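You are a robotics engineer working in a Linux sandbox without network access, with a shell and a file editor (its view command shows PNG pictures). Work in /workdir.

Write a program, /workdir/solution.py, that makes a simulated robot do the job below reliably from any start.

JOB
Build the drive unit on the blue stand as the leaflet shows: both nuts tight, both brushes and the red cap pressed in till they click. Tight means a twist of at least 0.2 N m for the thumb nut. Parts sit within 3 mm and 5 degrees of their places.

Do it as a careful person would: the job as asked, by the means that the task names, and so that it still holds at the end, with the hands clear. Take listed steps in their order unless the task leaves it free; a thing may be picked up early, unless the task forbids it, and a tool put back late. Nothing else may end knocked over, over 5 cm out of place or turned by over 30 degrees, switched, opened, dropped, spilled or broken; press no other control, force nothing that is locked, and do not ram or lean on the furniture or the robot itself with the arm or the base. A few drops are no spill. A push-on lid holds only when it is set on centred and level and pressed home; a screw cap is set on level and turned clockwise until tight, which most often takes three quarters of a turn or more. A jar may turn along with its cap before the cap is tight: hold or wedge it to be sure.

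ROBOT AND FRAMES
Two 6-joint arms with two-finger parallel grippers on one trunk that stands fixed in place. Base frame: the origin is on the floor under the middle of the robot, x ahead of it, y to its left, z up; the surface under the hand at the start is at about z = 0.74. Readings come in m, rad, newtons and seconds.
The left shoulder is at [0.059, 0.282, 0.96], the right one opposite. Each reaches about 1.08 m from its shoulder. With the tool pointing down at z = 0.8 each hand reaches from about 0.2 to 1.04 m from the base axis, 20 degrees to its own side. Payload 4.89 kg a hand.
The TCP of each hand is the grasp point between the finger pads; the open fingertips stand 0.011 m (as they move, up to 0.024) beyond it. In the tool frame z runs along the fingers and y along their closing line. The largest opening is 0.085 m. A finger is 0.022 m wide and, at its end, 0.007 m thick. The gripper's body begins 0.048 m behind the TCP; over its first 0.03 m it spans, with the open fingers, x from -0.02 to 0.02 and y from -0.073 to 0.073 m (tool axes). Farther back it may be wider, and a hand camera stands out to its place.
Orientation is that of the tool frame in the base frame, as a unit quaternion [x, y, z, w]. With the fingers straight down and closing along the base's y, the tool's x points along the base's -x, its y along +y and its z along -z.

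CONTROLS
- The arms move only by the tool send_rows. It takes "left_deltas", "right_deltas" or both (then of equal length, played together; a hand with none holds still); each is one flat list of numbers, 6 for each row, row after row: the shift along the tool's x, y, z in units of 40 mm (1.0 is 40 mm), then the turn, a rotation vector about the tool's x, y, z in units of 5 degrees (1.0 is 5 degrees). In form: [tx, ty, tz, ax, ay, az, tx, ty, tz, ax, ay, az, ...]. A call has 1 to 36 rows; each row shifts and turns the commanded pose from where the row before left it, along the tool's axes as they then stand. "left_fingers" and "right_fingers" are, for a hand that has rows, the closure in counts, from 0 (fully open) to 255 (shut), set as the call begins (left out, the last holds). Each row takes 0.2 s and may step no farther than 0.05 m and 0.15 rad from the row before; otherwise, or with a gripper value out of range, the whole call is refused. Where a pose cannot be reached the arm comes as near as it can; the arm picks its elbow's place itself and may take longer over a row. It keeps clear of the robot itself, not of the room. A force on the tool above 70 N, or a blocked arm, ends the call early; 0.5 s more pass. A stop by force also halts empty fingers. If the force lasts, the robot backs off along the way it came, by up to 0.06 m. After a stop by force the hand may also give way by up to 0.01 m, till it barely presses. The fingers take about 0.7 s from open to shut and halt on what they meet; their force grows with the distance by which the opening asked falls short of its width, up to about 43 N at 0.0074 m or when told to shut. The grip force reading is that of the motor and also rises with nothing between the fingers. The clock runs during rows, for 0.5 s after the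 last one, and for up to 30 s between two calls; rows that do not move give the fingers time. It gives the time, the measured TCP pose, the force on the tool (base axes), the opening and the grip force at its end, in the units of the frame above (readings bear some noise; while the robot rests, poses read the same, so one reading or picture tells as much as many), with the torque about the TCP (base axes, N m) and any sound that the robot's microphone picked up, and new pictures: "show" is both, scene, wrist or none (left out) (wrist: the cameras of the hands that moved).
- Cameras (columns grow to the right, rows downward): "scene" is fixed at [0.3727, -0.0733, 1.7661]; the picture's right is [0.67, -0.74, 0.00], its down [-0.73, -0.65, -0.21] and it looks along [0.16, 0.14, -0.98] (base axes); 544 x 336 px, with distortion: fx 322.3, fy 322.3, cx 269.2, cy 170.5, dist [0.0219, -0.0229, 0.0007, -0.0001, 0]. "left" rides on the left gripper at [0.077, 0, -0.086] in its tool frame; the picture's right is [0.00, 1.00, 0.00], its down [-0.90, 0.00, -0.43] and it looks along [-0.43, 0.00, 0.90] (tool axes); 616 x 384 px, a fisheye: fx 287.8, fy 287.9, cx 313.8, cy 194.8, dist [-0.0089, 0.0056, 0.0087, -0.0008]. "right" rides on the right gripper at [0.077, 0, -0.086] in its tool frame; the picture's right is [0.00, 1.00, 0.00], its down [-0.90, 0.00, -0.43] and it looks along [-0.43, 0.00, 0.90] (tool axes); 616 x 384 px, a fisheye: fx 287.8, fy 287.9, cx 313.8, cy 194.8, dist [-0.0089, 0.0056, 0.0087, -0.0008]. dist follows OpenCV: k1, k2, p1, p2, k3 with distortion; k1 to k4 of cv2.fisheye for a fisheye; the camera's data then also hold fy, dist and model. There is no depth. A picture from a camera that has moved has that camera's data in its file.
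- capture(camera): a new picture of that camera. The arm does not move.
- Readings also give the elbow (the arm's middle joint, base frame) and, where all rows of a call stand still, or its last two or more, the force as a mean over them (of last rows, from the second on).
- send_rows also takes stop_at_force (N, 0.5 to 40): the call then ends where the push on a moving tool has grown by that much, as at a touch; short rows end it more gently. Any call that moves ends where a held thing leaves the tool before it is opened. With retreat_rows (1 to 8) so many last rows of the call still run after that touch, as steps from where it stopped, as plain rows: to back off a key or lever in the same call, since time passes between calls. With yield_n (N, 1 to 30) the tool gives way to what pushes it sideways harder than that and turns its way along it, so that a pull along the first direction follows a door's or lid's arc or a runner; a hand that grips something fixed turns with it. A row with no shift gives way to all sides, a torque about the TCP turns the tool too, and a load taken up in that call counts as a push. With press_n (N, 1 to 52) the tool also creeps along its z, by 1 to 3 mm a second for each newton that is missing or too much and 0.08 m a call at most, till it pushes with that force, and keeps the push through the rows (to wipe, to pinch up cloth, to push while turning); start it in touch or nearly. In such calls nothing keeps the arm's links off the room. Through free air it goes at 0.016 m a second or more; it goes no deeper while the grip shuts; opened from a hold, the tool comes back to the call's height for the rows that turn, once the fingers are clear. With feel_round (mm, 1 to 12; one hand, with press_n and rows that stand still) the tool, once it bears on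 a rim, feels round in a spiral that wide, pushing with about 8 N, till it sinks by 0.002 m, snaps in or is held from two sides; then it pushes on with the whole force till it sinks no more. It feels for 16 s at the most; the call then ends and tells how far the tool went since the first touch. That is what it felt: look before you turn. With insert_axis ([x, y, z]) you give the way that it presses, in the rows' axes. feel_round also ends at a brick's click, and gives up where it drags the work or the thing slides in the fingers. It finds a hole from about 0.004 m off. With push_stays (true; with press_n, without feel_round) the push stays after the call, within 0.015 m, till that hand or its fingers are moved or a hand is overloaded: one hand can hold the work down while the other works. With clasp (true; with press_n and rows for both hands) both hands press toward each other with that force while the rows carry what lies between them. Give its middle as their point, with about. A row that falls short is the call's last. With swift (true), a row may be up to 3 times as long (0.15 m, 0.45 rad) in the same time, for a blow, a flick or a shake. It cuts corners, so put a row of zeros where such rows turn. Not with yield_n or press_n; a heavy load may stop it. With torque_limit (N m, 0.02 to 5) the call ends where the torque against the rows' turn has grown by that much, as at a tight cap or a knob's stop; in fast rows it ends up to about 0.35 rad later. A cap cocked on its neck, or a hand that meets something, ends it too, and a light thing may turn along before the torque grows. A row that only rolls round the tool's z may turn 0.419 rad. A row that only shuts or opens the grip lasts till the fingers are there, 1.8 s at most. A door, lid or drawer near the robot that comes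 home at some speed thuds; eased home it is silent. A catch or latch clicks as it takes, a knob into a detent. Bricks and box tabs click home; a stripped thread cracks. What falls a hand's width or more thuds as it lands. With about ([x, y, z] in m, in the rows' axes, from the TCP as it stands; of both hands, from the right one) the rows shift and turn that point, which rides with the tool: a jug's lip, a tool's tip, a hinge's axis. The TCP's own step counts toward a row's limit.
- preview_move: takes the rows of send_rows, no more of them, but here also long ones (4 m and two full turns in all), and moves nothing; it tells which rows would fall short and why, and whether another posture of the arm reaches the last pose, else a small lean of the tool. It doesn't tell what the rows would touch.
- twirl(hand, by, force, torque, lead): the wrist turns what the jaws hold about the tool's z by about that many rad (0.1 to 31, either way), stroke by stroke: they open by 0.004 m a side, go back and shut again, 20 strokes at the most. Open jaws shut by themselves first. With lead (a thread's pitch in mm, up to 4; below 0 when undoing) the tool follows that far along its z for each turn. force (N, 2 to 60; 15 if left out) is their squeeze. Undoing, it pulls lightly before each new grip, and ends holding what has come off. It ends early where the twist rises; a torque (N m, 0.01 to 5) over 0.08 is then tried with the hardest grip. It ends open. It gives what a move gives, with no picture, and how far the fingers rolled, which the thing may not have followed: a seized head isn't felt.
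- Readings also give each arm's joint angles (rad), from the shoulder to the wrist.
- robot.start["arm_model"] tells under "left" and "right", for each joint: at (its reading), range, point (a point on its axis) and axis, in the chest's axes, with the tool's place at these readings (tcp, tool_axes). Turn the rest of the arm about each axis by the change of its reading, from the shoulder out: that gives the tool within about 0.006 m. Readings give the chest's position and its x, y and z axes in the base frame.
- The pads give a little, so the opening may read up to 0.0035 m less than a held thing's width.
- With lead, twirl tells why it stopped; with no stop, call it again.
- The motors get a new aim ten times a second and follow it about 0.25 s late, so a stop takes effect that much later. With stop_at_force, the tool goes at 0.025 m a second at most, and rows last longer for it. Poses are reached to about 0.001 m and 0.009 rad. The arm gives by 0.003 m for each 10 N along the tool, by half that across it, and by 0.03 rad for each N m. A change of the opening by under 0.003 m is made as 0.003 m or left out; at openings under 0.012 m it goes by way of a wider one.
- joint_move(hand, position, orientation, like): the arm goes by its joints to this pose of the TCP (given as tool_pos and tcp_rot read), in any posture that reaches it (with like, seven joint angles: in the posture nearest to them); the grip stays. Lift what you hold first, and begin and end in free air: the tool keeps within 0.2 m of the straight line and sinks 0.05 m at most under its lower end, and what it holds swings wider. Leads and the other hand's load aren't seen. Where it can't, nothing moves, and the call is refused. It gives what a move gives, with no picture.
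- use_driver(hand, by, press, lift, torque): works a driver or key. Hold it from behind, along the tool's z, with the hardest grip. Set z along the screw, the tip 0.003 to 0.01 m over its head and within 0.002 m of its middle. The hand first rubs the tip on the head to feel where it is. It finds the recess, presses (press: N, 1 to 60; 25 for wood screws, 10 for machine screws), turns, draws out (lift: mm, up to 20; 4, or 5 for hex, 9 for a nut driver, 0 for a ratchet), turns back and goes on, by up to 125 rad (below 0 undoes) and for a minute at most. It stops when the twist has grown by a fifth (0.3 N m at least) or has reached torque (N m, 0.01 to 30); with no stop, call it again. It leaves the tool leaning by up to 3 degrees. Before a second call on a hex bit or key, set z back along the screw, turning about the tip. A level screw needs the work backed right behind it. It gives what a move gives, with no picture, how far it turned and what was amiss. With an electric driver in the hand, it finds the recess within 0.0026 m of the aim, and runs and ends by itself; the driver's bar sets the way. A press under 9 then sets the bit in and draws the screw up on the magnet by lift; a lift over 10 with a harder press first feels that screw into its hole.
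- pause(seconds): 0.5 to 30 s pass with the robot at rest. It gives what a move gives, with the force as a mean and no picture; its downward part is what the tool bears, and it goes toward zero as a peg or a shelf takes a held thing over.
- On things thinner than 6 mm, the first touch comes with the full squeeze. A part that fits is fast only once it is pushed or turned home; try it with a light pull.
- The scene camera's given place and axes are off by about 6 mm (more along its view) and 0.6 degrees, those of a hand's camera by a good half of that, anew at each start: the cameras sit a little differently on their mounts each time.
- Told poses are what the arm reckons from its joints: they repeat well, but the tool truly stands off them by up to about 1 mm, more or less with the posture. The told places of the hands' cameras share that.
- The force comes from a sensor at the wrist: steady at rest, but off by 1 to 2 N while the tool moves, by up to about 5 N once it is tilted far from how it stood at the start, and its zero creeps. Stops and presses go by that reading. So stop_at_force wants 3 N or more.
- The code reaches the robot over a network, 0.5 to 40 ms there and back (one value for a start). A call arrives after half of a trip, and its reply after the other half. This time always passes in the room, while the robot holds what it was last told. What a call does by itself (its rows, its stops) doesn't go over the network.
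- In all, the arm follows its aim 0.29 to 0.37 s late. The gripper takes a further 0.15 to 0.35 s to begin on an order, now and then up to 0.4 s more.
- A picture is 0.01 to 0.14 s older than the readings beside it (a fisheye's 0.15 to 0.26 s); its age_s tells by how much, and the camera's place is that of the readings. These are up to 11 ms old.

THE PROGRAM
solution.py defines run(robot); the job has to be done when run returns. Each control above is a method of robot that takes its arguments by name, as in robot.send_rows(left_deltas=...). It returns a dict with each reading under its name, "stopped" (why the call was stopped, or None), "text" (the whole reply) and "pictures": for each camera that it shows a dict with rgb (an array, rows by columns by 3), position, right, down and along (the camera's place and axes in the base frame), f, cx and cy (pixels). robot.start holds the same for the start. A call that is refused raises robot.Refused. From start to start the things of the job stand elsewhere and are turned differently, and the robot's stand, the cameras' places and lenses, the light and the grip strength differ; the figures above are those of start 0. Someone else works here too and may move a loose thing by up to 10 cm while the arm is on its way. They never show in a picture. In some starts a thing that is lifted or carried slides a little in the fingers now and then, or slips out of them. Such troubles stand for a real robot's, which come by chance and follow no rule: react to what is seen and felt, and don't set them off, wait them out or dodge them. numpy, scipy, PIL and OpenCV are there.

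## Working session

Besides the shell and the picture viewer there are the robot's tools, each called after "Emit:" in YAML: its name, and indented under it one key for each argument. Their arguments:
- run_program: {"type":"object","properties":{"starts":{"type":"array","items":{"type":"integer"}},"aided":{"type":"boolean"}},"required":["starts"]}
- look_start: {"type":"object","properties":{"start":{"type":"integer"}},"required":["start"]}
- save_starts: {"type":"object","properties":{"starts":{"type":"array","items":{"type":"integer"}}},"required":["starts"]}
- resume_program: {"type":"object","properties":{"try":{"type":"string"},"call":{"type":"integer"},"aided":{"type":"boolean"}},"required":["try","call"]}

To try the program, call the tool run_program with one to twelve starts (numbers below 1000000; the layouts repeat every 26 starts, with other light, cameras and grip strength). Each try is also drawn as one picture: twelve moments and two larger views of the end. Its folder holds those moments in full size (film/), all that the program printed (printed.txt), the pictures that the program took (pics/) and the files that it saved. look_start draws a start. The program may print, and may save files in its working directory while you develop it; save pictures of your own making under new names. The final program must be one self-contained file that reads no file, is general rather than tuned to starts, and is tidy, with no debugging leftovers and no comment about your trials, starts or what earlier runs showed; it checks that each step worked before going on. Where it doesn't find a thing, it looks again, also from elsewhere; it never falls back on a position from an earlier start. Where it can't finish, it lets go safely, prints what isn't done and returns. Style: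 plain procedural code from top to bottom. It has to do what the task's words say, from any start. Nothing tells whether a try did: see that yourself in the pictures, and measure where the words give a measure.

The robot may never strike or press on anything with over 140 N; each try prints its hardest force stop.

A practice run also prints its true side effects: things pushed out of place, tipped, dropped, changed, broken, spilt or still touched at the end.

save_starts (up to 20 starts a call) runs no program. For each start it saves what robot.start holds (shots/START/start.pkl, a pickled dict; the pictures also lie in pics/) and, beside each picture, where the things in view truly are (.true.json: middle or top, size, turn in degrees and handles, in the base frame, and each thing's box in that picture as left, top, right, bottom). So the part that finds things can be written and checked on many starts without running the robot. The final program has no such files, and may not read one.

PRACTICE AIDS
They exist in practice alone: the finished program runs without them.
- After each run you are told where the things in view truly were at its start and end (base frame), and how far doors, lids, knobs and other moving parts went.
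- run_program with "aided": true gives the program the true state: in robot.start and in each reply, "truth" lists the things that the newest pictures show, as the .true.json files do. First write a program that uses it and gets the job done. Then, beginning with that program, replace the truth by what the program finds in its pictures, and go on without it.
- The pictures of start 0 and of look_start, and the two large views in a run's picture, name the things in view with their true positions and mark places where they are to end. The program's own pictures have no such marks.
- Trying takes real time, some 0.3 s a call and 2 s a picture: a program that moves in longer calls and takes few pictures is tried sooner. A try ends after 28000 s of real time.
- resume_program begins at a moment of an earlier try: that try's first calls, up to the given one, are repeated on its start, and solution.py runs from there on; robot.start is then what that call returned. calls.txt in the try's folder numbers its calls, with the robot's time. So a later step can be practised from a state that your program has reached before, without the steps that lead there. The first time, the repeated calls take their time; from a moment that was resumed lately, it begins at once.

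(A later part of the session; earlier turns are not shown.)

```bash
cd /workdir && cat src/45_find.py src/60_arms.py
```

```text
# ---------------------------------------------------------------- finding things

CELL, STOREY, STOREYS = 2.0, 4.0, 17
PEDESTALS = {"bearing": 6, "washer": 8}
SEARCH_ORDER = FIXTURES + ("armature", "field", "bracket", "shield", "fan", "pulley", "bearing", "brush", "cap", "nut",
                           "collar", "washer", "long sleeve", "short sleeve")


def resting_ways(tilts, spins=(0,), step=15):
    """Orientations to try, in groups that look too much alike to be told apart before they are fitted."""
    return [[turn(tilt * heading(way)) @ turn(spin * Z) @ (turn(way * Z) if tilt == 90 else np.eye(4))
             for way in range(0, 360, 360 if tilt in (0, 180) else step if tilt == 90 else 45) for spin in spins]
            for tilt in tilts]


def ways_to_try(kind, fallen):
    """A part that may have fallen could lie any way up."""
    half_turn = range(0, 180, 12)
    if kind in FIXTURES:
        return [resting_ways([0], spins)[0] for spins in ((-3, 0, 3), range(-24, -5, 3), range(6, 25, 3))]
    if kind == "armature":
        return [[turn(way * Z) @ turn(tilt * X) for way in range(0, 360, 5)] for tilt in (78, 84, 90, 96, 102)]
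    if kind in ("shield", "field", "bracket"):
        tilts = [0, 15, 32] if kind == "bracket" or fallen else [0]
        return resting_ways(tilts + [180] * fallen, half_turn) + resting_ways([90] * fallen, (-27, 0, 27, 90), 10)
    if kind == "brush":
        return resting_ways([90] + [180] * fallen)
    if kind == "fan":
        return resting_ways([0] + [25, 90, 155, 180] * fallen, (0, 10, 20))
    if kind in ("nut", "cap"):
        return resting_ways([0, 25, 50, 90, 155, 180])
    return resting_ways([0, 25, 65, 90])


def colour_volume(views, low, high):
    """For cells in storeys over the bench: how much the views from above agree on each colour there."""
    places = np.stack(np.meshgrid(np.arange(low[0], high[0], CELL), np.arange(low[1], high[1], CELL), indexing="ij"), -1)
    cells = np.zeros((IRON + 1, STOREYS, *places.shape[:2]), np.uint8)
    for storey in range(STOREYS):
        height = BENCH + STOREY * storey
        sums = np.zeros((*places.shape[:2], len(cells)), np.float32)
        sums[..., AIR] = 1
        for view in views:
            slant = norm(places - view.pose[:2, 3]) / (view.pose[2, 3] - height)
            near = slant < (0.7 if len(views) > 6 else 1.3)
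            pixels = project(view, np.column_stack([places[near], np.full(near.sum(), height)]))
            weights = look_up(view.free, pixels) / (1 + (slant[near] / 0.35) ** 2) ** 1.5
            sums[near] += (look_up(colour_layers(view), pixels, slice(None)) * weights.astype(np.float32)).T
        cells[:, storey] = np.moveaxis(255 * sums / sums[..., :IRON].sum(-1, keepdims=True), -1, 0)
    return Record(cells=cells, places=places)


def template(shape, way, most=90):
    """Points on top of a shape turned that way, and points just beside it, with their colours and weights."""
    points = apply(way, shape.skin - shape.middle)
    floor = points[:, 2].min()
    order = np.argsort(points[:, 2])
    order = order[points[order, 2] - floor < STOREY * (STOREYS - 1)]
    size = int(shape.radius / CELL) + 6
    top = np.full((2 * size, 2 * size), -1)
    top[tuple(np.round(points[order, :2] / CELL).astype(int).T + size)] = np.arange(len(order))
    top = ndimage.grey_closing(top, 2 + int(shape.spacing > CELL))
    distance, nearest = ndimage.distance_transform_edt(top < 0, return_indices=True)
    blocks = []
    for zone, sign in ((top >= 0, 1), ((distance > 1.5) & (distance < 3), -1)):
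        cells = np.random.default_rng(0).permutation(np.argwhere(zone))[:most]
        source = order[top[tuple(nearest[:, cells[:, 0], cells[:, 1]])]]
        colours = shape.colours[source]
        weights = np.bincount(colours)[colours] ** -0.5
        blocks.append((cells - size, points[source, 2] - floor, colours, sign * weights / weights.sum() / 255))
    return [np.concatenate(column) for column in zip(*blocks)], -floor


def guesses(volume, kind, allowed, fallen, most):
    """The most likely places of a kind of thing; at each, the best pose of every group of orientations."""
    shape, (_, _, rows, columns) = SHAPES[kind], volume.cells.shape
    key = np.bincount(shape.colours, 1 + 4 * (shape.colours < DARK)).argmax()
    present = ndimage.uniform_filter(volume.cells[key, 1:14].max(0), 3) > 90
    reach = 1 + 2 * int(np.clip(0.5 * shape.radius, 4, 22) / CELL)
    stride = 1 if shape.radius < 25 else 2 if shape.radius < 110 else 3
    spots = np.argwhere((ndimage.maximum_filter(present, reach) & allowed)[::stride, ::stride]) * stride
    if not len(spots):
        return []
    places = volume.places[tuple(spots.T)]
    groups = []
    for ways in ways_to_try(kind, fallen):
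        scores, poses = [], []
        for way in ways:
            (cells, heights, colours, weights), middle = template(shape, way)
            for lift in (0,) if kind in FIXTURES else (0, 7, 15):
                storeys = np.minimum(np.round((heights + lift) / STOREY).astype(int), STOREYS - 1)
                offsets = ((colours.astype(int) * STOREYS + storeys) * rows + cells[:, 0]) * columns + cells[:, 1]
                found = volume.cells.take(np.add.outer(offsets, spots @ (columns, 1)), mode="clip")
                scores.append(weights.astype(np.float32) @ found.astype(np.float32))
                poses.append(shift((BENCH + lift + middle) * Z) @ way @ shift(-shape.middle))
        groups.append((np.max(scores, 0), np.argmax(scores, 0), poses))
    best, answer = np.max([scores - 0.12 * (number > 0) for number, (scores, _, _) in enumerate(groups)], 0), []
    while len(answer) < most and best.max() > 0.2:
        apart = norm(places - places[best.argmax()])
        picks = [(np.where(apart < 8, scores, -1), choice, poses) for scores, choice, poses in groups]
        answer.append([shift(np.r_[places[scores.argmax()], 0]) @ poses[choice[scores.argmax()]]
                       for number, (scores, choice, poses) in enumerate(picks)
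                       if number == 0 or scores.max() > best.max() - 0.25])
        best[apart < max(13, 0.6 * shape.radius)] = -1
    return answer


def colour_match(kind, pose, views, others=()):
    """How much of a shape shows its own colours, less how much of what lies just round it does so too."""
    shape, sums = SHAPES[kind], np.array([(0.0, 5.0), (0.0, 3.0)])
    skin, normals, colours = shape.skin[:600], shape.normals[:600], shape.colours[:600]
    mirrors_the_bench = (colours >= PALE) & (normals @ pose[2, :3] < 0.4)
    for view in views:
        eye = apply(inverse(pose), view.pose[:3, 3])
        facing = np.clip(np.sum(normals * unit(eye - skin), 1), 0, 1) ** 2
        facing *= ~hidden_by(shape, skin + normals, eye) * np.where(mirrors_the_bench, 0.1, 1)
        edges = visible_edges(shape, pose, view, most=120)
        ways = unit(shape.points[edges] - eye)
        aside = unit(np.cross(ways, shape.tangents[edges]))
        aside *= np.sign(np.sum(aside * shape.outward[edges], 1, keepdims=True))
        beside = shape.points[edges] + aside * (0.8 + norm(eye - shape.middle) / 150)
        clear = ~hidden_by(shape, beside + 250 * ways, eye)
        rim = colour_at(shape, shape.points[edges] - 0.9 * shape.outward[edges])
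        for row, (points, expected, weights) in enumerate(((skin, colours, facing), (beside, rim, clear))):
            points = apply(pose, points)
            weights = weights * in_sight(view, points, others)
            sums[row] += weights @ (look_up(colour_layers(view), project(view, points), expected) / 255), weights.sum()
    return sums[0, 0] / sums[0, 1] - sums[1, 0] / sums[1, 1]


def likeness(kind, pose, views, others=()):
    return (colour_match(kind, pose, views, others) + edge_match(kind, pose, views, others)) / 2


def middle_of(thing):
    return apply(thing.pose, SHAPES[thing.kind].middle)


def skin_of(thing):
    return apply(thing.pose, SHAPES[thing.kind].skin)


def things_near(things, place, distance):
    return [thing for thing in things if norm(middle_of(thing) - place) < SHAPES[thing.kind].radius + distance]


def best_views(views, place, count):
    showing = [view for view in views if look_up(view.free, project(view, place))]
    return sorted(showing, key=lambda view: norm(view.pose[:3, 3] - place))[:count]


def overlap(thing, others):
    """The share of a thing that would lie inside other things, their holes, or the bench."""
    shape = SHAPES[thing.kind]
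    points = apply(thing.pose, np.vstack([shape.skin[:200], (shape.skin - 2 * shape.normals)[:200]]))
    inside = points[:, 2] < BENCH - 1.5
    for other in others:
        shape = SHAPES[other.kind]
        inside |= colour_at(Record(grid=shape.core, origin=shape.origin), apply(inverse(other.pose), points))
    return inside.mean()


def supports(kind, place, known):
    """The heights of the flat surfaces that a thing at this place could rest on."""
    heights = [BENCH]
    for thing in known:
        spots = apply(inverse(thing.pose), np.column_stack([circle(8, *place[:2], corners=8), np.full(8, BENCH + 3)]))
        if thing.kind in FIXTURES + ("stand",) and kind not in FIXTURES and colour_at(SHAPES[thing.kind], spots).any():
            heights.append(BENCH + (6 if thing.kind == "stand" else 9))
            if thing.kind == "board" and kind in PEDESTALS:
                heights.append(heights[-1] + PEDESTALS[kind])
    return heights


def examine(kind, poses, views, known):
    """Fits each of several poses at one place, and gives the thing that explains the pictures best."""
    shape = SHAPES[kind]
    place = apply(poses[0], shape.middle)
    views = best_views(views, place, 6 if shape.radius > 60 else 4)
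    near = things_near(known, place, shape.radius + 15)
    tall = [thing for thing in near if thing.kind != "board"]
    reaches = (5, 4, 3, 2, 1.5)
    options = []
    for pose in poses:
        fits = [] if kind in FIXTURES else [(fit(kind, pose, views, tall, reaches, (5, 5, 4, 6, 6, 10)), 0)]
        axis = pose[:3, 2]
        square = axis * ((0, 0, 1) if abs(axis[2]) > 0.7 else (1, 1, 0))
        if angle_between(axis, square) < 9 and kind != "armature":
            pose = turn(swing_to(axis, square), apply(pose, shape.middle)) @ pose
            lowest = apply(pose, shape.corners)[:, 2].min()
            fits += [(fit(kind, shift((height - lowest) * Z) @ pose, views, tall, reaches, FLAT), 0.04)
                     for height in supports(kind, place, near)]
        for fitted, bonus in fits:
            thing = Record(kind=kind, pose=fitted, state="loose")
            thing.score = likeness(kind, fitted, views, tall) - overlap(thing, near) + bonus
            options.append(thing)
    return max(options, key=lambda thing: thing.score + 0.02 * thing.pose[2, 2])


def find_things(volume, views, wanted, known, allowed, fallen=False):
    """Looks for the wanted kinds of things, the large ones first, as they may hide or mimic small ones."""
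    found = []
    for kind in sorted(set(wanted), key=SEARCH_ORDER.index):
        count, free, options, chosen = wanted.count(kind), allowed.copy(), [], []
        for thing in known + found:
            if thing.kind not in FIXTURES + ("stand", "armature") and SHAPES[kind].radius < 25:
                free &= ~footprint(volume, thing)
            elif thing.kind in FIXTURES and kind in FIXTURES:
                free &= ~grown(footprint(volume, thing), 20)
        for poses in guesses(volume, kind, free, fallen, count + 14):
            options.append(examine(kind, poses, views, known + found))
            chosen = []
            for thing in sorted(options, key=lambda thing: -thing.score):
                if len(chosen) < count and thing.score > 0.5 and overlap(thing, chosen) < 0.1 and all(
                        norm(middle_of(thing) - middle_of(other)) > 12 for other in chosen):
                    chosen.append(thing)
            if len(chosen) == count and (chosen[-1].score > 0.8 or chosen[-1].score > 0.66 and len(options) > count + 1):
                break
        found += chosen
        LOG.append((kind, options, chosen))
    return found


def backdrop(volume, stand):
    """How far each cell lies behind the foot of a leaflet that stands at the back of the bench."""
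    ahead = volume.places[..., 0] - stand.pose[0, 3]
    covered = cv2.morphologyEx((volume.cells[GREEN, 0] < 110).astype(np.uint8), cv2.MORPH_OPEN, np.ones((9, 61), np.uint8))
    covered = np.cumprod((covered & (ahead > 160))[::-1], 0)[::-1]
    return CELL * np.cumsum(covered, 0)


def footprint(volume, thing):
    marks = np.zeros(volume.places.shape[:2], np.uint8)
    cells = np.round((skin_of(thing)[:, :2] - volume.places[0, 0]) / CELL).astype(int)
    marks[tuple(cells[np.all((cells >= 0) & (cells < marks.shape), 1)].T)] = 1
    return cv2.morphologyEx(marks, cv2.MORPH_CLOSE, np.ones((7, 7), np.uint8)) > 0


LOG = []


# ---------------------------------------------------------------- moving the arms

DOWN = np.diag([-1.0, 1.0, -1.0, 1.0])
ROLL_LIMIT = 168


class Setback(Exception):
    """Something didn't go as planned."""


def take_readings(cell, reply):
    for hand in cell.hands:
        hand.pose = shift(1000 * np.array(reply[hand.name + "_tool_pos"]) + hand.offset)
        hand.pose[:3, :3] = Rotation.from_quat(reply[hand.name + "_tcp_rot"]).as_matrix()
        hand.opening = 1000 * reply[hand.name + "_opening"]
        hand.force = np.array(reply[hand.name + "_ft_force"])
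        hand.torque = np.array(reply[hand.name + "_ft_torque"])
    cell.reply = reply


def make_cell(robot):
    cell = Record(robot=robot, hands=[], things=[], stand=None, steps=[], pins=[], set_aside=[], plan=None, upset=False,
                  clutter=np.zeros((0, 3)))
    for name, side in (("left", 1), ("right", -1)):
        base = 1000 * np.add(robot.start["chest position"], robot.start["arm_model"][name]["point"][0])
        cell.hands.append(Record(name=name, side=side, base=base, offset=np.zeros(3), mount=NOMINAL_MOUNT, tint=None,
                                 held=None, grip=None, view=None))
    take_readings(cell, robot.start)
    for hand, other in zip(cell.hands, cell.hands[::-1]):
        hand.aim, hand.other = hand.pose, other
    return cell


def posture(hand, tool):
    """How the arm stands with its tool at a pose. Its links are pairs of end points."""
    pointing = tool[:3, 2]
    wrist = tool[:3, 3] - 242 * pointing
    out = wrist - hand.base
    swing = np.degrees(np.arctan2(out[1], out[0]) + hand.side * np.arcsin(min(1, 134 / norm(out[:2]))))
    ahead, inward = heading(swing), heading(swing - 90 * hand.side)
    stub = unit(ahead * -pointing[2] + Z * (pointing @ ahead))
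    knuckle = wrist - 100 * stub
    span = knuckle - 134 * inward - hand.base
    length = norm(span)
    along = (425 ** 2 - 392 ** 2 + length ** 2) / (2 * length)
    elbow = hand.base + along * unit(span) + np.sqrt(max(0, 425 ** 2 - along ** 2)) * unit(Z * (span @ ahead) - ahead * span[2])
    roll = np.degrees(np.arctan2(stub @ tool[:3, 1], -stub @ tool[:3, 0]))
    return Record(roll=roll, spare=817 - length, askew=abs(pointing @ inward),
                  possible=length < 806 and span @ ahead > 150 and abs(pointing @ inward) < 0.96,
                  links=np.array([(hand.base + 138 * inward, elbow + 138 * inward), (elbow, hand.base + span),
                                  (knuckle - 147 * inward, knuckle), (knuckle, wrist + 10 * stub),
                                  (wrist - 20 * pointing, wrist + 105 * pointing)]))


def within_reach(hand, tool):
    arm = posture(hand, tool)
    return arm.possible and abs(arm.roll) < ROLL_LIMIT


def tool_pose(place, yaw=0.0, lean=(0, 0, 0)):
    return shift(place) @ turn(lean) @ turn(yaw * Z) @ DOWN


def yaw_and_lean(tool):
    lean = swing_to(-Z, tool[:3, 2])
    upright = turn(-lean) @ tool
    return np.degrees(np.arctan2(-upright[1, 0], -upright[0, 0])), lean


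def line(hand, start, goal, step=42.0):
    """Poses on a straight way, turning whichever way round the wrist allows."""
    (first_yaw, first_lean), (last_yaw, last_lean) = yaw_and_lean(start), yaw_and_lean(goal)
    short = (last_yaw - first_yaw + 180) % 360 - 180
    for sweep in (short, short - np.copysign(360, short)):
        turning = norm(last_lean - first_lean) + abs(sweep)
        count = int(max(norm(goal[:3, 3] - start[:3, 3]) / step, turning / 8)) + 1
        poses = [tool_pose(start[:3, 3] + share * (goal[:3, 3] - start[:3, 3]), first_yaw + share * sweep,
                           first_lean + share * (last_lean - first_lean)) for share in np.linspace(0, 1, count + 1)]
        if np.abs(np.diff([posture(hand, pose).roll for pose in poses])).max() < 180:
            break
    return poses[1:]


def closure(opening):
    return int(np.clip(round((85.2 - opening) / 0.335), 0, 255)) if opening else 255


def rows_between(poses):
    steps = [inverse(a) @ b for a, b in zip(poses, poses[1:])]
    return [float(value) for step in steps for value in (*step[:3, 3] / 40, *turn_of(step) / 5)]


def send(cell, hand, poses, opening=None, **options):
    """Plays a row for each pose. Tells why the robot stopped early, or None."""
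    if opening is not None:
        options[hand.name + "_fingers"] = closure(opening)
    for first in range(0, len(poses), 36):
        batch = [hand.aim] + poses[first:first + 36]
        options[hand.name + "_deltas"] = rows_between(batch)
        take_readings(cell, cell.robot.send_rows(**options))
        gave_way = cell.reply["stopped"] or "press_n" in options or "yield_n" in options
        hand.aim = hand.pose if gave_way else batch[-1]
        if "row's line" in (cell.reply["stopped"] or ""):
            way = unit(batch[-1][:3, 3] - batch[0][:3, 3])
            hand.aim = shift(way * (way @ (hand.pose[:3, 3] - batch[-1][:3, 3]))) @ batch[-1]
        if cell.reply["stopped"]:
            break
    return cell.reply["stopped"]


def move(cell, hand, *goals, opening=None, step=42.0):
    """Goes through free air from goal to goal, and waits till the arm stands still."""
    poses = [hand.aim]
    for goal in goals:
        poses += line(hand, poses[-1], goal, step)
    stopped = send(cell, hand, poses[1:] + 2 * poses[-1:], opening)
    if stopped:
        raise Setback(f"the {hand.name} arm was stopped: {stopped}")
    correct_aim(hand)


def settle(cell, hand, goal, opening=None, back=Z, step=8.0):
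    """The arm ignores very small last steps, so an exact pose is reached from a little way off."""
    near = shift(2.4 * back) @ turn(1.3 * Z, goal[:3, 3]) @ goal
    move(cell, hand, near, goal, opening=opening, step=step)


def set_fingers(cell, hand, opening):
    return send(cell, hand, [hand.aim], opening)


def look(cell, hand):
    picture = cell.robot.capture(camera=hand.name)["pictures"][hand.name]
    return make_view(picture, hand)


def viewpoint(target, distance, yaw, lean=(0, 0, 0), off_axis=12):
    """The tool's pose that shows a target in the part of the picture that the fingers leave free."""
    sight = np.array([-np.sin(np.radians(off_axis)), 0, np.cos(np.radians(off_axis))])
    return tool_pose(target, yaw, lean) @ shift(-NOMINAL_MOUNT[:3, 3] - distance * sight)


def correct_aim(hand):
    """Rows are steps from the last aim, so small errors add up unless the aim is drawn toward the readings."""
    drift = hand.pose[:3, 3] - hand.aim[:3, 3]
    hand.aim = shift(drift * np.clip(1 - 0.7 / max(norm(drift), 0.1), 0.1, 1)) @ hand.aim
```

```bash
cd /workdir && cat src/65_clear.py src/70_survey.py src/75_grasp.py
```

```text
# ---------------------------------------------------------------- keeping clear of things

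LINK_RADII = np.array([62, 52, 43, 43, 41])


def obstacles(cell, *but):
    """Points on everything that stands on the bench."""
    return np.vstack([cell.clutter] + [skin_of(thing) for thing in cell.things if thing.state != "held" and thing not in but])


def hand_points(opening, spacing=16):
    return np.vstack([list(itertools.product(*[np.linspace(a, b, 2 + int((b - a) / spacing)) for a, b in zip(low, high)]))
                      for low, high in zip(*hand_boxes(opening))])


@functools.cache
def swept_hand(narrow, wide):
    """Points on the outside of the hand as it goes from one opening to another; its body is given some air."""
    blocks = []
    for low, high in zip(*(pick(a, b) for pick, a, b in zip((np.minimum, np.maximum), hand_boxes(narrow), hand_boxes(wide)))):
        spacing = 4 if high[2] > 0 else 7
        high = high + (0, 0, 0 if high[2] > 0 else 3)
        points = np.array(list(itertools.product(*[np.linspace(a, b, 2 + int((b - a) / spacing)) for a, b in zip(low, high)])))
        blocks.append(points[np.any(np.isclose(points, high), 1) | np.any(np.isclose(points, low)[:, :2], 1)])
    return np.vstack(blocks)


def hand_room(tool, opening, points, most=10.0):
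    """How near the hand comes to any of the points, up to a distance that is ample."""
    local = (points - tool[:3, 3]) @ tool[:3, :3]
    room = most
    for low, high in zip(*hand_boxes(opening)):
        near = local[(local[:, 2] < high[2] + room) & (local[:, 0] > low[0] - room) & (local[:, 0] < high[0] + room)]
        if len(near):
            room = min(room, norm(np.maximum(np.maximum(low - near, near - high), 0)).min())
    return room


def link_distances(links, points):
    starts, ways = links[:, None, 0], links[:, None, 1] - links[:, None, 0]
    along = np.clip(np.sum((points - starts) * ways, -1) / np.sum(ways ** 2, -1), 0, 1)
    return norm(points - starts - along[..., None] * ways) - LINK_RADII[:, None]


def arm_room(hand, tool, points):
    links = posture(hand, tool).links
    points = points[points[:, 2] > links[..., 2].min() - 70][::5]
    return link_distances(links, points).min(initial=links[..., 2].min() - 60 - BENCH)


def height_map(points, margin):
    heights = np.full((300, 400), BENCH, np.float32)
    np.maximum.at(heights, map_cells(points), points[:, 2])
    return cv2.dilate(heights, cv2.getStructuringElement(cv2.MORPH_ELLIPSE, (margin // 2 + 1,) * 2))


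def map_cells(points):
    return tuple(np.clip(((points[:, :2] + (0, 800)) / 4).astype(int), 0, (299, 399)).T)


def safe_heights(cell, hand, tools, floor=BENCH, margin=16):
    """For each pose, the lowest height of the TCP at which the hand and its load clear everything."""
    ground = np.maximum(height_map(obstacles(cell), margin), floor)
    if hand.held:
        body = np.vstack([hand_points(hand.opening), apply(hand.grip, SHAPES[hand.held.kind].skin[:600])])
    else:
        body = np.vstack([hand_points(85), hand_points(20)])
    heights = []
    for tool in tools:
        wrist = [np.linspace(a, b, 8) + way for a, b in posture(hand, tool).links[2:]
                 for way in (-36 * Z, *(28 * heading(90 * k) - 24 * Z for k in range(4)))]
        points = np.vstack([apply(tool, body), *wrist])
        heights.append(tool[2, 3] + np.max(ground[map_cells(points)] - points[:, 2]) + 0.75 * margin)
    return np.array(heights)


def at_least(tool, height):
    return shift(max(0, height - tool[2, 3]) * Z) @ tool


def above(cell, hand, tool):
    return at_least(tool, safe_heights(cell, hand, [tool])[0])


def drawn_in(hand, tool, spare=8):
    while posture(hand, tool).spare < spare:
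        tool = shift(3 * unit((hand.base - tool[:3, 3]) * (1, 1, 0))) @ tool
    return tool


def cross_over(cell, hand, goal, opening=None, floor=BENCH):
    """Goes straight up, across no higher than needed, and straight down to the goal."""
    way = [hand.aim] + line(hand, hand.aim, goal, 12)
    for _ in range(2):
        heights = ndimage.maximum_filter1d(safe_heights(cell, hand, way, floor), 7)
        heights = np.minimum(np.maximum.accumulate(heights), np.maximum.accumulate(heights[::-1])[::-1])
        way = [drawn_in(hand, at_least(tool, height)) for tool, height in zip(way, heights)]
    move(cell, hand, *way[:-1:3], way[-1], goal, opening=opening)


def rise(cell, hand, least=0):
    move(cell, hand, drawn_in(hand, above(cell, hand, shift(least * Z) @ hand.aim)), step=25)


def park(cell, hand):
    place = tool_pose(hand.base + (330, 110 * hand.side, 70))
    if norm(hand.aim[:3, 3] - place[:3, 3]) > 10:
        cross_over(cell, hand, place, floor=BENCH + 180)


def travel(cell, hand, goal, opening=None):
    park(cell, hand.other)
    far = norm(goal[:2, 3] - hand.aim[:2, 3]) > 130
    from_afar = abs(hand.aim[1, 3]) > 500 and hand.aim[2, 3] > BENCH + 250
    cross_over(cell, hand, goal, opening, BENCH + (180 if from_afar else 40 if far else 0))


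# ---------------------------------------------------------------- getting to know the bench

def look_from(cell, hand, tool, opening=85):
    """A picture from that pose, or from as much higher and nearer as it takes."""
    for _ in range(2):
        tool = above(cell, hand, drawn_in(hand, tool, 14))
    travel(cell, hand, tool, opening)
    return look(cell, hand)


def blue_patch(views):
    """The middle of the blue patch in front of the robot that is most like the stand's plate."""
    places = np.mgrid[350:900:4, -300:350:4, BENCH + 15:BENCH + 16][..., 0].transpose(1, 2, 0)
    blue, seen = np.zeros((2, *places.shape[:2]))
    for view in views:
        pixels = project(view, places)
        weights = look_up(view.free, pixels) / norm(places - view.pose[:3, 3]) ** 2
        blue += weights * look_up(colour_layers(view), pixels, BLUE) / 255
        seen += weights
    blue = ndimage.gaussian_filter(blue / np.maximum(seen, 1e-12), 9)
    return places[np.unravel_index(blue.argmax(), blue.shape)] if blue.max() > 0.5 else None


def calibrate(cell, hand, place):
    """Learns the camera's true mount and colour cast from views round the stand, and gives the stand's pose."""
    views = [look_from(cell, hand, viewpoint(place, 285, yaw, lean)) for yaw, lean in (
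        (0, (0, 0, 0)), (0, (24, 0, 0)), (0, (0, -24, 0)), (0, (-24, 0, 0)), (90, (0, -8, 0)), (-90, (0, -8, 0)))]
    hand.tint = bench_tint(views)
    for view in views:
        view.tint = hand.tint
    place = blue_patch(views)
    if place is None:
        raise Setback("the blue stand is not where it seemed to be")
    stand = max((fit("stand", shift((place[0] + ahead, place[1], BENCH)) @ turn(yaw * Z), views[:1], (), (14, 10, 7, 4, 2), FLAT)
                 for yaw in range(0, 180, 15) for ahead in (-8, 0)), key=lambda pose: edge_match("stand", pose, views[:1]))
    hand.mount, stand = fit_mount(views, hand.mount, stand)
    if edge_match("stand", stand, views) < 0.5:
        raise Setback("the blue stand could not be made out")
    return stand


def find_stand(cell):
    cell.clutter = np.mgrid[300:960:12, -450:600:12, BENCH + 130:BENCH + 131].reshape(3, -1).T
    views = []
    for hand in cell.hands:
        views.append(make_view(cell.robot.start["pictures"][hand.name], hand))
        views[-1].tint = hand.tint = bench_tint(views[-1:])
    for ahead, aside in ((560, 0), (720, 0), (420, 0), (600, 200), (600, -200)):
        views.append(look_from(cell, cell.hands[1], tool_pose((ahead, aside, BENCH + 290))))
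        place = blue_patch(views)
        if place is not None:
            stands = [calibrate(cell, hand, place) for hand in cell.hands[::-1]]
            cell.stand = Record(kind="stand", pose=stands[0].copy(), state="fixed")
            cell.stand.pose[:3, 3] = (stands[0][:3, 3] + stands[1][:3, 3]) / 2
            cell.things.append(cell.stand)
            for hand, stand in zip(cell.hands[::-1], stands):
                hand.offset = cell.stand.pose[:3, 3] - stand[:3, 3]
                hand.aim = shift(hand.offset) @ hand.aim
            return
    raise Setback("the blue stand was not found")


def nearer_hand(cell, place):
    return min(cell.hands, key=lambda hand: norm(hand.base[:2] - place[:2]))


def survey_views(cell):
    views = []
    for column, aside in enumerate((400, 265, 130, -5, -140, -275)):
        for ahead in (-240, -125, -10, 105)[::-1 if column % 2 else 1]:
            hand = cell.hands[0 if aside > 0 else 1]
            views.append(look_from(cell, hand, viewpoint(cell.stand.pose[:3, 3] + (ahead, aside, 0), 285, 0, off_axis=0)))
    return views


def grown(mask, millimetres):
    return ndimage.distance_transform_edt(~mask) * CELL <= millimetres if mask.any() else mask


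def note_clutter(cell, volume, bench, behind):
    """Keeps points for what is no part of the kit: leaflets, pegs and whatever else covers the bench."""
    known = np.any([footprint(volume, thing) for thing in cell.things], 0)
    covered = bench & (volume.cells[GREEN, 0] < 60) & (volume.cells[AIR, 0] < 200) & (behind == 0) & ~grown(known, 10)
    covered = ndimage.binary_opening(covered, iterations=2)[::2, ::2]
    places, behind = volume.places[::2, ::2], behind[::2, ::2]
    blocks = [np.column_stack([places[covered], np.full(covered.sum(), BENCH + height)]) for height in (15, 30, 45)]
    feet = places[(behind > 0) & (behind <= 2 * CELL)]
    blocks += [np.column_stack([feet + (0.66 * height - 2, 0), np.full(len(feet), BENCH + height)]) for height in range(0, 260, 5)]
    for board in cell.things:
        if board.kind == "board":
            rows = (-28, 32) if board.pose[1, 3] > cell.stand.pose[1, 3] else (32,)
            blocks += [apply(board.pose, np.column_stack([circle(5, x, y, 6), np.full(6, height)]))
                       for x in rows for y in (-81, -27, 27, 81) for height in (14, 19)]
    cell.clutter = np.vstack(blocks)


def missing(cell, kinds):
    kinds = list(kinds)
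    for thing in cell.things:
        if thing.kind in kinds:
            kinds.remove(thing.kind)
    return kinds


def survey(cell, fallen=False):
    """Looks over the whole bench for all that is not yet known."""
    views = survey_views(cell)
    middle = cell.stand.pose[:3, 3]
    volume = colour_volume(views, middle - (290, 400, 0), middle + (310, 560, 0))
    green = ndimage.binary_opening(volume.cells[GREEN, 0] > 180, iterations=3)
    bench = np.outer(green.mean(1) > 0.05, green.mean(0) > 0.1)
    behind = backdrop(volume, cell.stand)
    allowed = bench & ~grown(behind > 0, 12)
    cell.things += find_things(volume, views, missing(cell, ("board", *FIXTURES)), cell.things, allowed)
    own_wood = np.any([footprint(volume, thing) for thing in cell.things], 0)
    other_wood = ndimage.binary_opening(bench & (volume.cells[WOOD, 2] > 128) & ~grown(own_wood, 25), iterations=3)
    patches = ndimage.label(grown(~grown(other_wood, 30), 30) == 0)[0]
    allowed &= (patches == 0) | (np.bincount(patches.ravel())[patches] * CELL ** 2 < 10000)
    cell.things += find_things(volume, views, missing(cell, KIT), cell.things, allowed, fallen)
    cell.things += find_things(volume, views, missing(cell, ("board", *FIXTURES)), cell.things, allowed)
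    note_clutter(cell, volume, bench, behind)
    cell.area = Record(places=volume.places, allowed=allowed)
    return views


# ---------------------------------------------------------------- choosing a grip

def band(width, low, high, least=3.0, spins=(0,), aside=0.0, droop=0):
    """A stretch along a part where the pads may hold it: its width, its ends, how much of it they must cover.

    A heavy part that is held far from its middle droops in the grip by about the given angle.
    """
    return Record(width=width, low=low, high=high, least=least, spins=spins, aside=aside, droop=droop)


ACROSS = (90, 77, 103, 62, 118)
BANDS = {"shield": [band(5.7, 92, 126, 18, (0, 180), ROD)], "field": [band(56, 8, 38, 10, ACROSS)],
         "armature": [band(23.6, 108, 128.5, 13, droop=30), band(10, 129, 160, 18, droop=50), band(39.3, 76, 94, 17)],
         "bracket": [band(56.5, 18, 25.2, 6, ACROSS)], "bearing": [band(30, 0, 9)],
         "short sleeve": [band(12.7, 0, 27, 7)], "long sleeve": [band(12.9, 0, 35, 7)], "washer": [band(18, 0, 2.4, 2.3)],
         "nut": [band(25, 6, 14.5)], "brush": [band(13.7, 18.6, 35.4, 7)], "collar": [band(17.8, 0, 14.8, 5)],
         "fan": [band(56, 0, 12, 7)], "pulley": [band(40, 0, 18)], "cap": [band(17, 0, 11.1)]}
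FLANGED = ("shield", "field", "bracket")
LARGE = FLANGED + ("armature",)
EITHER_WAY_UP = ("short sleeve", "long sleeve", "bearing", "field", "washer", "collar", "pulley")
GAP = 10
MOST_LEAN = 61
MARGIN_COSTS = {1: 6.0, 2: 3.0, 3: 1.5, 5: 0.5, 9: 0.0}


@functools.cache
def grips(kind):
    """Poses of a part in the tool's frame in which the pads can hold it, the best first."""
    options = []
    for zone, pitch, depth in itertools.product(BANDS[kind], range(-165, 181, 15), (-3, -1, 1, 3, 5.5, 8, 11, 14)):
        tip, length = tip_reach(zone.width), zone.high - zone.low
        levels = np.linspace(zone.low - 1, zone.high + 2, int(np.clip(length + 2, 4, 10 if length < 20 else 7)))
        levels += 1.4 * (depth - 3) * np.cos(np.radians(pitch))
        for spin, level in itertools.product(zone.spins, levels if pitch % 180 or depth == 3 else ()):
            pads = (tip - depth) * Z
            pose = shift(pads) @ turn((180 - pitch) * Y) @ turn(spin * Z) @ shift((0, -zone.aside, -level))
            points = apply(pose, np.linspace((0, zone.aside, zone.low), (0, zone.aside, zone.high), 40))
            contact = length * np.mean((np.abs(points[:, 0]) < 10) & (points[:, 2] < tip - 0.7) & (points[:, 2] > tip - 34))
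            if contact >= zone.least:
                cost = min(length, 20) / contact + abs(spin - zone.spins[0]) % 180 / 30 + zone.droop / 15 + (pitch != 0) / 2
                options.append(Record(pose=pose, pitch=pitch, width=zone.width, droop=zone.droop, pads=pads, cost=cost))
    return sorted(options, key=lambda grip: grip.cost + abs(grip.pitch) / 30)


def alike(kind, pose, turned_over=False):
    """The poses in which a part looks the same as in the given one."""
    if kind not in FLANGED + ("fan",):
        pose = frame(pose[:3, 3], pose[:3, 2], np.cross(Z, pose[:3, 2]) if abs(pose[2, 2]) < 0.995 else None)
    step = 180 if kind in FLANGED else 45 if kind == "brush" else 30 if kind == "fan" else 10
    poses = [pose @ turn(spin * Z) for spin in range(0, 360, step)]
    if turned_over and kind in EITHER_WAY_UP:
        poses += [pose @ turn(180 * Y, SHAPES[kind].middle) for pose in poses]
    return poses


def relief(points, middle):
    """Height maps of the surroundings of a place, grown sideways by each of the margins."""
    corner = middle[:2] - 300
    points = points[np.all(np.abs(points[:, :2] - middle[:2]) < 299, 1)]
    heights = np.full((600, 600), BENCH, np.float32)
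    np.maximum.at(heights, tuple(np.round(points[:, :2] - corner).astype(int).T), points[:, 2])
    maps = [cv2.dilate(heights, cv2.getStructuringElement(cv2.MORPH_ELLIPSE, (2 * margin + 1,) * 2)) for margin in MARGIN_COSTS]
    return Record(corner=corner, points=points, maps=np.stack(maps, -1).reshape(-1, len(maps)))


def lifts_needed(ground, body, tool):
    """For each margin, how far the hand must stay above a pose to clear the ground."""
    points = apply(tool, body)
    cells = np.clip(points[:, :2] - ground.corner + 0.5, 0, 599).astype(int)
    return np.maximum(0, np.max(ground.maps.take(600 * cells[:, 0] + cells[:, 1], 0).T.copy() - points[:, 2], 1) + 1.2)


def strain(hand, tool):
    arm = posture(hand, tool)
    return max(0, 40 - arm.spare) / 25 + max(0, abs(arm.roll) - 130) / 40 + 8 * max(0, arm.askew - 0.8)


def best_station(hands, tools, ground, body, most_lean, most_lift, now=None):
    """For each hand, the best of several poses for the tool at one place."""
    options, best = [], {}
    for tool in tools:
        lean = angle_between(tool[:3, 2], -Z)
        if lean <= most_lean:
            turning = 0.15 * (1 + tool[0, 0]) if now is None else min(2, angle_between(tool[:3, 1], now[:3, 1]) / 8)
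            lifts = lifts_needed(ground, body, tool)
            costs = np.where(lifts <= most_lift, list(MARGIN_COSTS.values()) + lifts / 15, np.inf)
            if costs.min() < np.inf:
                options.append(Record(tool=tool, lift=lifts[costs.argmin()],
                                      cost=costs.min() + lean / 30 + 4 * abs(tool[2, 1]) + turning))
    for hand, option in itertools.product(hands, sorted(options, key=lambda option: option.cost)):
        tool = shift(option.lift * Z) @ option.tool
        to_beat = best[hand].cost if hand in best else np.inf
        if (option.cost < to_beat and option.cost + strain(hand, tool) < to_beat and within_reach(hand, tool)
                and within_reach(hand, shift(50 * Z) @ tool) and arm_room(hand, tool, ground.points) > 4):
            best[hand] = Record(tool=option.tool, lift=option.lift, cost=option.cost + strain(hand, tool))
    return best


def least_lean(poses, grip):
    return np.degrees(np.arccos(min(1, np.max(-np.array(poses)[:, 2, :3] @ grip[2, :3]))))


def plan_move(cell, thing, seat):
    """The hand, the grip and the poses that best bring a thing to a seat, or None."""
    others, targets = obstacles(cell, thing), seat.poses
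    here, there = relief(others, middle_of(thing)), relief(others, targets[0][:3, 3])
    sources, best = alike(thing.kind, thing.pose, True), None
    for grip in grips(thing.kind):
        droop = np.sign(grip.pitch) * min(grip.droop * norm(thing.pose[:2, 2]), max(0, abs(grip.pitch) - 25))
        carried = turn(droop * Y, grip.pads) @ grip.pose
        leans = least_lean(sources, grip.pose), least_lean(targets, carried)
        if (leans[0] > MOST_LEAN or leans[1] > seat.lean or best and grip.cost + sum(leans) / 30 + 0.3 >= best.cost
                or hand_room(np.eye(4), grip.width + 3, apply(grip.pose, SHAPES[thing.kind].skin)) < 1.2):
            continue
        body = swept_hand(grip.width, grip.width + GAP)
        picks = best_station(cell.hands, sources @ inverse(grip.pose), here, body, MOST_LEAN, 0.3)
        places = best_station(picks, targets @ inverse(carried), there, body, seat.lean, seat.drop) if picks else {}
        for hand, place in places.items():
            cost = grip.cost + picks[hand].cost + place.cost + 0.3 * (hand is not nearer_hand(cell, middle_of(thing)))
            if best is None or cost < best.cost:
                best = Record(thing=thing, seat=seat, hand=hand, grip=grip, pick=picks[hand].tool, target=place.tool @ carried,
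                              drop=place.lift, cost=cost, costs=(grip.cost, picks[hand].cost, place.cost))
    return best


def plan_setting(cell, plan):
    """Chooses the part's turn in its seat anew, as the hand now holds it. Tells whether there is any."""
    hand, seat = plan.hand, plan.seat
    ground, body = relief(obstacles(cell), seat.poses[0][:3, 3]), swept_hand(plan.grip.width, plan.grip.width + GAP)
    place = best_station([hand], seat.poses @ inverse(hand.grip), ground, body, seat.lean + 10, seat.drop + 1.5, hand.aim).get(hand)
    if place:
        plan.target, plan.drop = place.tool @ hand.grip, min(place.lift, seat.drop)
    return place is not None
```

```bash
cd /workdir && cat src/78_seats.py src/80_pick.py
```

```text
# ---------------------------------------------------------------- where the parts belong

THREAD, PITCH = 6.3, 1.0
PUSH_FITS = ("brush", "cap")


def make_seat(kind, poses, entry, drop=0, lean=80, pin=None):
    """A part goes in against its seat's z axis, or straight down onto the bench.

    Its entry is how far before the seat it meets what it goes onto, its drop how far it may be left to slide by itself.
    """
    return Record(kind=kind, poses=np.array(poses), out=poses[0][:3, 2] if entry else Z, entry=entry, drop=drop, lean=lean,
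                  pin=pin, part=None, tries=0)


def leaflet_steps(cell):
    """The leaflet's steps, each a list of seats. Levels count from the top of the stand."""
    base = cell.stand.pose @ shift(40 * Z)
    rods = [Record(kind="rod's end", owner="shield", pose=base @ shift((0, ROD * side, 126)), play=1) for side in BOTH]
    shaft = Record(kind="shaft's end", owner="armature", pose=base @ shift(169.7 * Z), play=4)
    cell.pins = rods + [shaft]
    for pin in cell.pins:
        pin.off = np.zeros(3)

    def in_the_middle(kind, level, entry, drop=0, pin=None):
        return make_seat(kind, alike(kind, base @ shift(level * Z)), entry - level, drop, pin=pin)

    def on_the_shaft(kind, level, drop=0):
        return in_the_middle(kind, level, 169.7, drop, shaft)

    def on_the_rods(kind, level, drop=0):
        return [make_seat(kind, alike(kind, pin.pose @ shift((level - 126) * Z)), 126 - level, drop, pin=pin) for pin in rods]

    brushes = [base @ shift((10.4 * side, 0, 91.1)) @ turn(90 * side * Y) for side in BOTH]
    return [[in_the_middle("shield", 0, 6)],
            [in_the_middle("bearing", 8, 14, 4), *on_the_rods("short sleeve", 8, 40)],
            [in_the_middle("field", 27, 118)],
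            [in_the_middle("armature", -34.3, 17), *on_the_rods("long sleeve", 65)],
            [in_the_middle("bracket", 82, 151.7, pin=shaft)],
            [on_the_shaft("bearing", 107, 5), *on_the_rods("washer", 107, 6)],
            on_the_rods("nut", 110 + THREAD),
            [make_seat("brush", [pose, pose @ turn(180 * Z)], 18.6) for pose in brushes],
            [on_the_shaft("collar", 116, 12)],
            [on_the_shaft("fan", 131)],
            [on_the_shaft("pulley", 143)],
            [on_the_shaft("cap", 161)]]


def bench_seat(cell, thing, tilt):
    """A free place on the bench for a thing, tilted so: near where it is, and with room all round."""
    shape, area = SHAPES[thing.kind], cell.area
    taken = height_map(obstacles(cell, thing), 4)[map_cells(area.places.reshape(-1, 2))].reshape(area.allowed.shape) > BENCH
    room = CELL * ndimage.distance_transform_edt(ndimage.binary_erosion(area.allowed, iterations=12) & ~taken)
    cells = np.argwhere(room[::5, ::5] > 20) * 5
    places = area.places[tuple(cells.T)]
    ways = [turn(spin * Z) @ turn(tilt * X) @ shift(-shape.middle) for spin in range(0, 360, 15)]
    rooms = []
    for way in ways:
        under = np.round(apply(way, shape.skin[:250])[:, :2] / CELL).astype(int)
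        rooms.append(room.take(np.add.outer(cells @ (room.shape[1], 1), under @ (room.shape[1], 1)), mode="clip").min(1))
    far = np.maximum(0, norm(places - nearer_hand(cell, middle_of(thing)).base[:2]) - 680)
    near_the_stand = np.maximum(0, 170 - norm(places - cell.stand.pose[:2, 3]))
    most = np.max(rooms, 0)
    best = np.argmin(1200 / np.clip(most, 1, 45) + 0.06 * norm(places - middle_of(thing)[:2]) + 0.2 * (far + near_the_stand))
    poses = [shift((*places[best], BENCH - apply(way, shape.corners)[:, 2].min())) @ way @ turn(spin * Z)
             for way, left in zip(ways, rooms) if left[best] >= 0.6 * most[best] for spin in ((90, 270) if tilt else (0,))]
    return make_seat(thing.kind, poses, 0, 3, MOST_LEAN)


def lying_on(cell, thing):
    """The loose parts that the thing would strike on its way up."""
    points, covering = skin_of(thing), []
    for other in neighbours(cell, thing):
        if other.state == "loose":
            over = skin_of(other)
            pairs = cKDTree(points[:, :2]).sparse_distance_matrix(cKDTree(over[:, :2]), 0.8, output_type="ndarray")
            if len(pairs) > 8 and np.mean(over[pairs["j"], 2] - points[pairs["i"], 2]) > 2:
                covering.append(other)
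    return covering


def plan_aside(cell, thing):
    for tilt in resting_tilts(thing.kind):
        plan = plan_move(cell, thing, bench_seat(cell, thing, tilt))
        if plan:
            return plan
    return None


def next_move(cell, thing, seat):
    """What brings a thing nearer to its seat: the move there itself, or one that makes it possible."""
    in_the_way = thing
    for _ in range(3):
        in_the_way = (lying_on(cell, in_the_way) + [in_the_way])[0]
    plan = plan_aside(cell, in_the_way) if in_the_way is not thing else None
    plan = plan or plan_move(cell, thing, seat) or plan_aside(cell, thing)
    near = cKDTree(skin_of(thing))
    for other in sorted(neighbours(cell, thing, 60), key=lambda other: near.query(skin_of(other)[:200])[0].min()):
        if not plan and other.state == "loose" and other.kind in KIT and other not in cell.set_aside:
            plan = plan_aside(cell, other)
    if not plan:
        raise Setback(f"there is no way to take hold of the {thing.kind}")
    return plan


def resting_tilts(kind):
    """How a part may be set down, the best first: the right way up, or at least nearer to that."""
    return (90,) if kind in ("armature", "brush") else (0, 75, 90) if kind == "nut" else (0, 90)


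def hemmed_in(cell, thing):
    """Whether the unit will have grown too high beside a part for the hand to get at it."""
    if thing.state != "loose" or thing.kind not in KIT or norm((middle_of(thing) - cell.stand.pose[:3, 3])[:2]) > 115:
        return False
    seats = sum(cell.steps, [])
    number = [seat.kind for seat in seats].index(thing.kind)
    unit_by_then = [Record(kind=seat.kind, pose=seat.poses[0], state="fixed") for seat in seats[:number]]
    later = Record(**{**vars(cell), "things": unit_by_then + [cell.stand, thing]})
    plan = plan_move(later, thing, seats[number])
    return number > 0 and (plan is None or plan.costs[1] > 3.5)


# ---------------------------------------------------------------- picking up

def straight(start, goal, step):
    count = int(norm(goal[:3, 3] - start[:3, 3]) / step + norm(turn_of(inverse(start) @ goal)) / 4) + 1
    return [between(start, goal, share) for share in np.linspace(0, 1, count + 1)[1:]]


def feel_to(cell, hand, goal, step, force):
    """Goes straight to a goal unless it touches something on the way. Tells whether it did."""
    return send(cell, hand, straight(hand.aim, goal, step) + [goal], stop_at_force=force)


def neighbours(cell, thing, distance=120):
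    return [other for other in things_near(cell.things, middle_of(thing), distance)
            if other is not thing and other.state != "held" and other.kind != "board"]


def search_round(cell, kind, place):
    """Looks for a part round the place where it was last known to be."""
    middle = np.r_[place[:2], BENCH]
    hand = nearer_hand(cell, middle)
    views = [look_from(cell, hand, viewpoint(middle + (ahead, aside, 0), 270, 0, off_axis=0))
             for ahead, aside in ((-100, -70), (30, -70), (30, 70), (-100, 70))]
    low = np.maximum(0, (middle[:2] - 250 - cell.area.places[0, 0]) // CELL).astype(int)
    window = np.s_[low[0]:low[0] + 250, low[1]:low[1] + 250]
    places = cell.area.places[window]
    volume = colour_volume(views, places[0, 0], places[-1, -1] + CELL / 2)
    allowed = cell.area.allowed[window] & (norm(places - middle[:2]) < 150)
    found = [thing for thing in find_things(volume, views, [kind], cell.things, allowed, True) if thing.score > 0.58]
    note("search", kind, [(middle_of(t).round(), round(t.score, 2), round(angle_between(t.pose[:3, 2], Z))) for t in found])
    cell.things += found


def look_closely(cell, plan):
    """Looks at the thing from above and from just before the grasp. Tells whether the plan still holds."""
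    hand, thing = plan.hand, plan.thing
    known = [other for other in cell.things if other is not thing]
    over = viewpoint(middle_of(thing), 180, yaw_and_lean(plan.pick)[0])
    views = [look_from(cell, hand, over @ shift(70 * side * Y), plan.grip.width + GAP) for side in BOTH]
    seen = examine(thing.kind, [thing.pose], views, known)
    if seen.score < 0.8 and SHAPES[thing.kind].radius < 17:
        ways = [way for ways in resting_ways([0, 90, 180], step=30) for way in ways]
        seen = examine(thing.kind, [seen.pose] + [shift(middle_of(seen)) @ way @ shift(-SHAPES[thing.kind].middle) for way in ways],
                       views, known)
    if seen.score > 0.45 and near_alike(seen, thing):
        travel(cell, hand, plan.pick @ shift(-28 * Z))
        views.append(look(cell, hand))
        seen = examine(thing.kind, [seen.pose], views, known)
    last = likeness(thing.kind, seen.pose, views[-1:], neighbours(cell, thing))
    note("closely", middle_of(seen) - middle_of(thing), seen.score, last, keep=(thing.kind, views[-1], seen.pose))
    if seen.score < 0.5 or last < 0.4:
        cell.things.remove(thing)
        search_round(cell, thing.kind, middle_of(thing))
        return False
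    holds = near_alike(seen, thing) and len(views) > 2
    plan.pick = seen.pose @ inverse(thing.pose) @ plan.pick
    thing.pose, thing.score = seen.pose, seen.score
    return holds


def near_alike(seen, thing):
    """Turns what was seen to the most like of its equal poses, and tells whether it then agrees with the thing."""
    seen.pose = max(alike(seen.kind, seen.pose, True), key=lambda pose: np.sum(pose[:3, :3] * thing.pose[:3, :3]))
    if seen.kind not in FLANGED:
        seen.pose = frame(seen.pose[:3, 3], seen.pose[:3, 2], (seen if seen.kind == "fan" else thing).pose[:3, 1])
    return norm(middle_of(seen) - middle_of(thing)) < 2.5 and norm(turn_of(seen.pose @ inverse(thing.pose))) < 5


def centred(grip, pads):
    """A grip as it is once the pads have closed on the part and squared it."""
    axis = grip[:3, 2]
    return shift(-pads[1] * Y) @ turn(swing_to(axis, axis * (1, 0, 1)), pads) @ grip


def pick_up(cell, plan):
    hand, thing, grip, cell.plan = plan.hand, plan.thing, plan.grip, plan
    settle(cell, hand, plan.pick @ shift(-22 * Z), back=-plan.pick[:3, 2])
    if feel_to(cell, hand, plan.pick, 5, 6) and norm(hand.pose[:3, 3] - plan.pick[:3, 3]) > 2:
        raise Setback(f"the fingers met something on their way to the {thing.kind}")
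    set_fingers(cell, hand, 0)
    note("grasp", hand=hand)
    if abs(hand.opening - grip.width) > 2.5:
        set_fingers(cell, hand, max(hand.opening, grip.width) + GAP)
        raise Setback(f"the fingers missed the {thing.kind}")
    miss = inverse(hand.pose) @ plan.pick
    hand.held, hand.grip, thing.state = thing, centred(miss @ grip.pose, apply(miss, grip.pads)), "held"
    move(cell, hand, drawn_in(hand, shift((130 if grip.droop else 25) * Z) @ hand.aim), step=10)
    if grip.droop:
        check_grip(cell, plan, np.sign(grip.pitch) * np.arange(0, 80, 5))


def seen_grip(cell, plan, views, swings, height_known):
    """How the held part sits in the tool's frame, and how far it has moved there.

    The camera can't tell a slide down from a shift aside. A slide is taken as the likelier, unless a touch rules it out.
    """
    kind, grip, tool = plan.thing.kind, plan.hand.grip, views[0].tool
    shape, pads = SHAPES[kind], apply(tool, plan.grip.pads)
    views = [Record(**{**vars(view), "pose": views[0].pose}) for view in views]
    others, axes = neighbours_of_hand(cell, plan.hand), frame(pads, Z, tool[:3, 1])[:3, :3]
    slack = (2, 0.4, 0.05) if height_known else (0.15, 0.4, 0.6) if kind not in LARGE else (0.6, 0.4, 1)
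    slides = [3 * axes[:, 0], -3 * axes[:, 0]] if height_known else [3 * Z, -3 * Z, -6 * Z, -10 * Z]
    turns = [swing * Y for swing in swings]
    turns += [(0, swing, spin) for swing in (-2, 2) for spin in (-10, -5, 5, 10) if kind in FLANGED]
    starts = [turn(tool[:3, :3] @ way, pads) for way in turns] + [shift(slide) for slide in slides]
    poses = [fit(kind, start @ tool @ grip, views, others, (6, 4, 3, 2, 1.5), (*slack, 0.7, 5, 3), axes, apply(start, pads))
             for start in starts]
    if not height_known:
        poses.append(fit(kind, tool @ grip, views, others, (3, 2, 1.5), (0.2, 0.4, 0.02, 0.1, 0.1, 0.3), axes, pads))
    moves = [norm(apply(pose, shape.corners) - apply(tool @ grip, shape.corners)).max() for pose in poses]
    scores = [likeness(kind, pose, views, others) - 0.05 * np.clip(moved - 1, 0, 1) for pose, moved in zip(poses, moves)]
    scores[-1] += 0.02
    best = np.argmax(scores)
    note("inhand", apply(inverse(tool) @ poses[best], shape.middle) - apply(grip, shape.middle), turn_of(inverse(tool) @ poses[best] @ inverse(grip)), best - len(poses), scores[best], scores[-1], keep=(kind, views[0], poses[best]))
    return inverse(tool) @ poses[best], moves[best]


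def check_grip(cell, plan, swings=(0, -5, 5, -11, 11, -18, 18), in_the_open=True, height_known=False):
    """Looks how the part sits in the hand; if it seems to have moved, again before another background."""
    hand, here = plan.hand, plan.hand.aim
    hand.view = look(cell, hand)
    grip, moved = seen_grip(cell, plan, [hand.view], swings, height_known)
    if moved > 2 and in_the_open:
        cross_over(cell, hand, above(cell, hand, drawn_in(hand, shift((-30, 65 * hand.side, 10)) @ here)))
        grip, moved = seen_grip(cell, plan, [hand.view, look(cell, hand)], swings, height_known)
        cross_over(cell, hand, shift(moved * Z) @ here)
    hand.grip, plan.thing.pose = grip, hand.view.tool @ grip
    sight_pins(cell, hand.view)
    return moved


def neighbours_of_hand(cell, hand):
    return [thing for thing in things_near(cell.things, hand.pose[:3, 3], 120) if thing.state == "fixed"]


def sight_pins(cell, view):
    """Notes how far the ends of the rods and of the shaft stand off their places, where a picture shows them."""
    for pin in cell.pins:
        others = [thing for thing in cell.things if thing.state != "loose" and thing.kind != pin.owner]
        rim = apply(pin.pose, np.column_stack([circle(12, corners=8), np.zeros(8)])) + pin.off
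        if (any(thing.kind == pin.owner and thing.state == "fixed" for thing in cell.things) and in_sight(view, rim, others).all()
                and angle_between(view.pose[:3, 3] - pin.pose[:3, 3], Z) < 50 and norm(view.pose[:3, 3] - pin.pose[:3, 3]) < 230):
            starts = [pin.off, np.zeros(3)] + [0.7 * pin.play * heading(way) for way in range(0, 360, 60)]
            poses = [fit(pin.kind, shift(start) @ pin.pose, [view], others, (3, 2, 1.5), (1, 1, 0.01, 0.01, 0.01, 0.01)) for start in starts]
            scores = [edge_match(pin.kind, pose, [view], others) for pose in poses]
            off = poses[np.argmax(scores)][:3, 3] - pin.pose[:3, 3]
            note("pin", pin.kind, off[:2], max(scores), keep=(pin.kind, view, poses[np.argmax(scores)]))
            if max(scores) > 0.5 and norm(off) < pin.play + 1:
                pin.off = off
```

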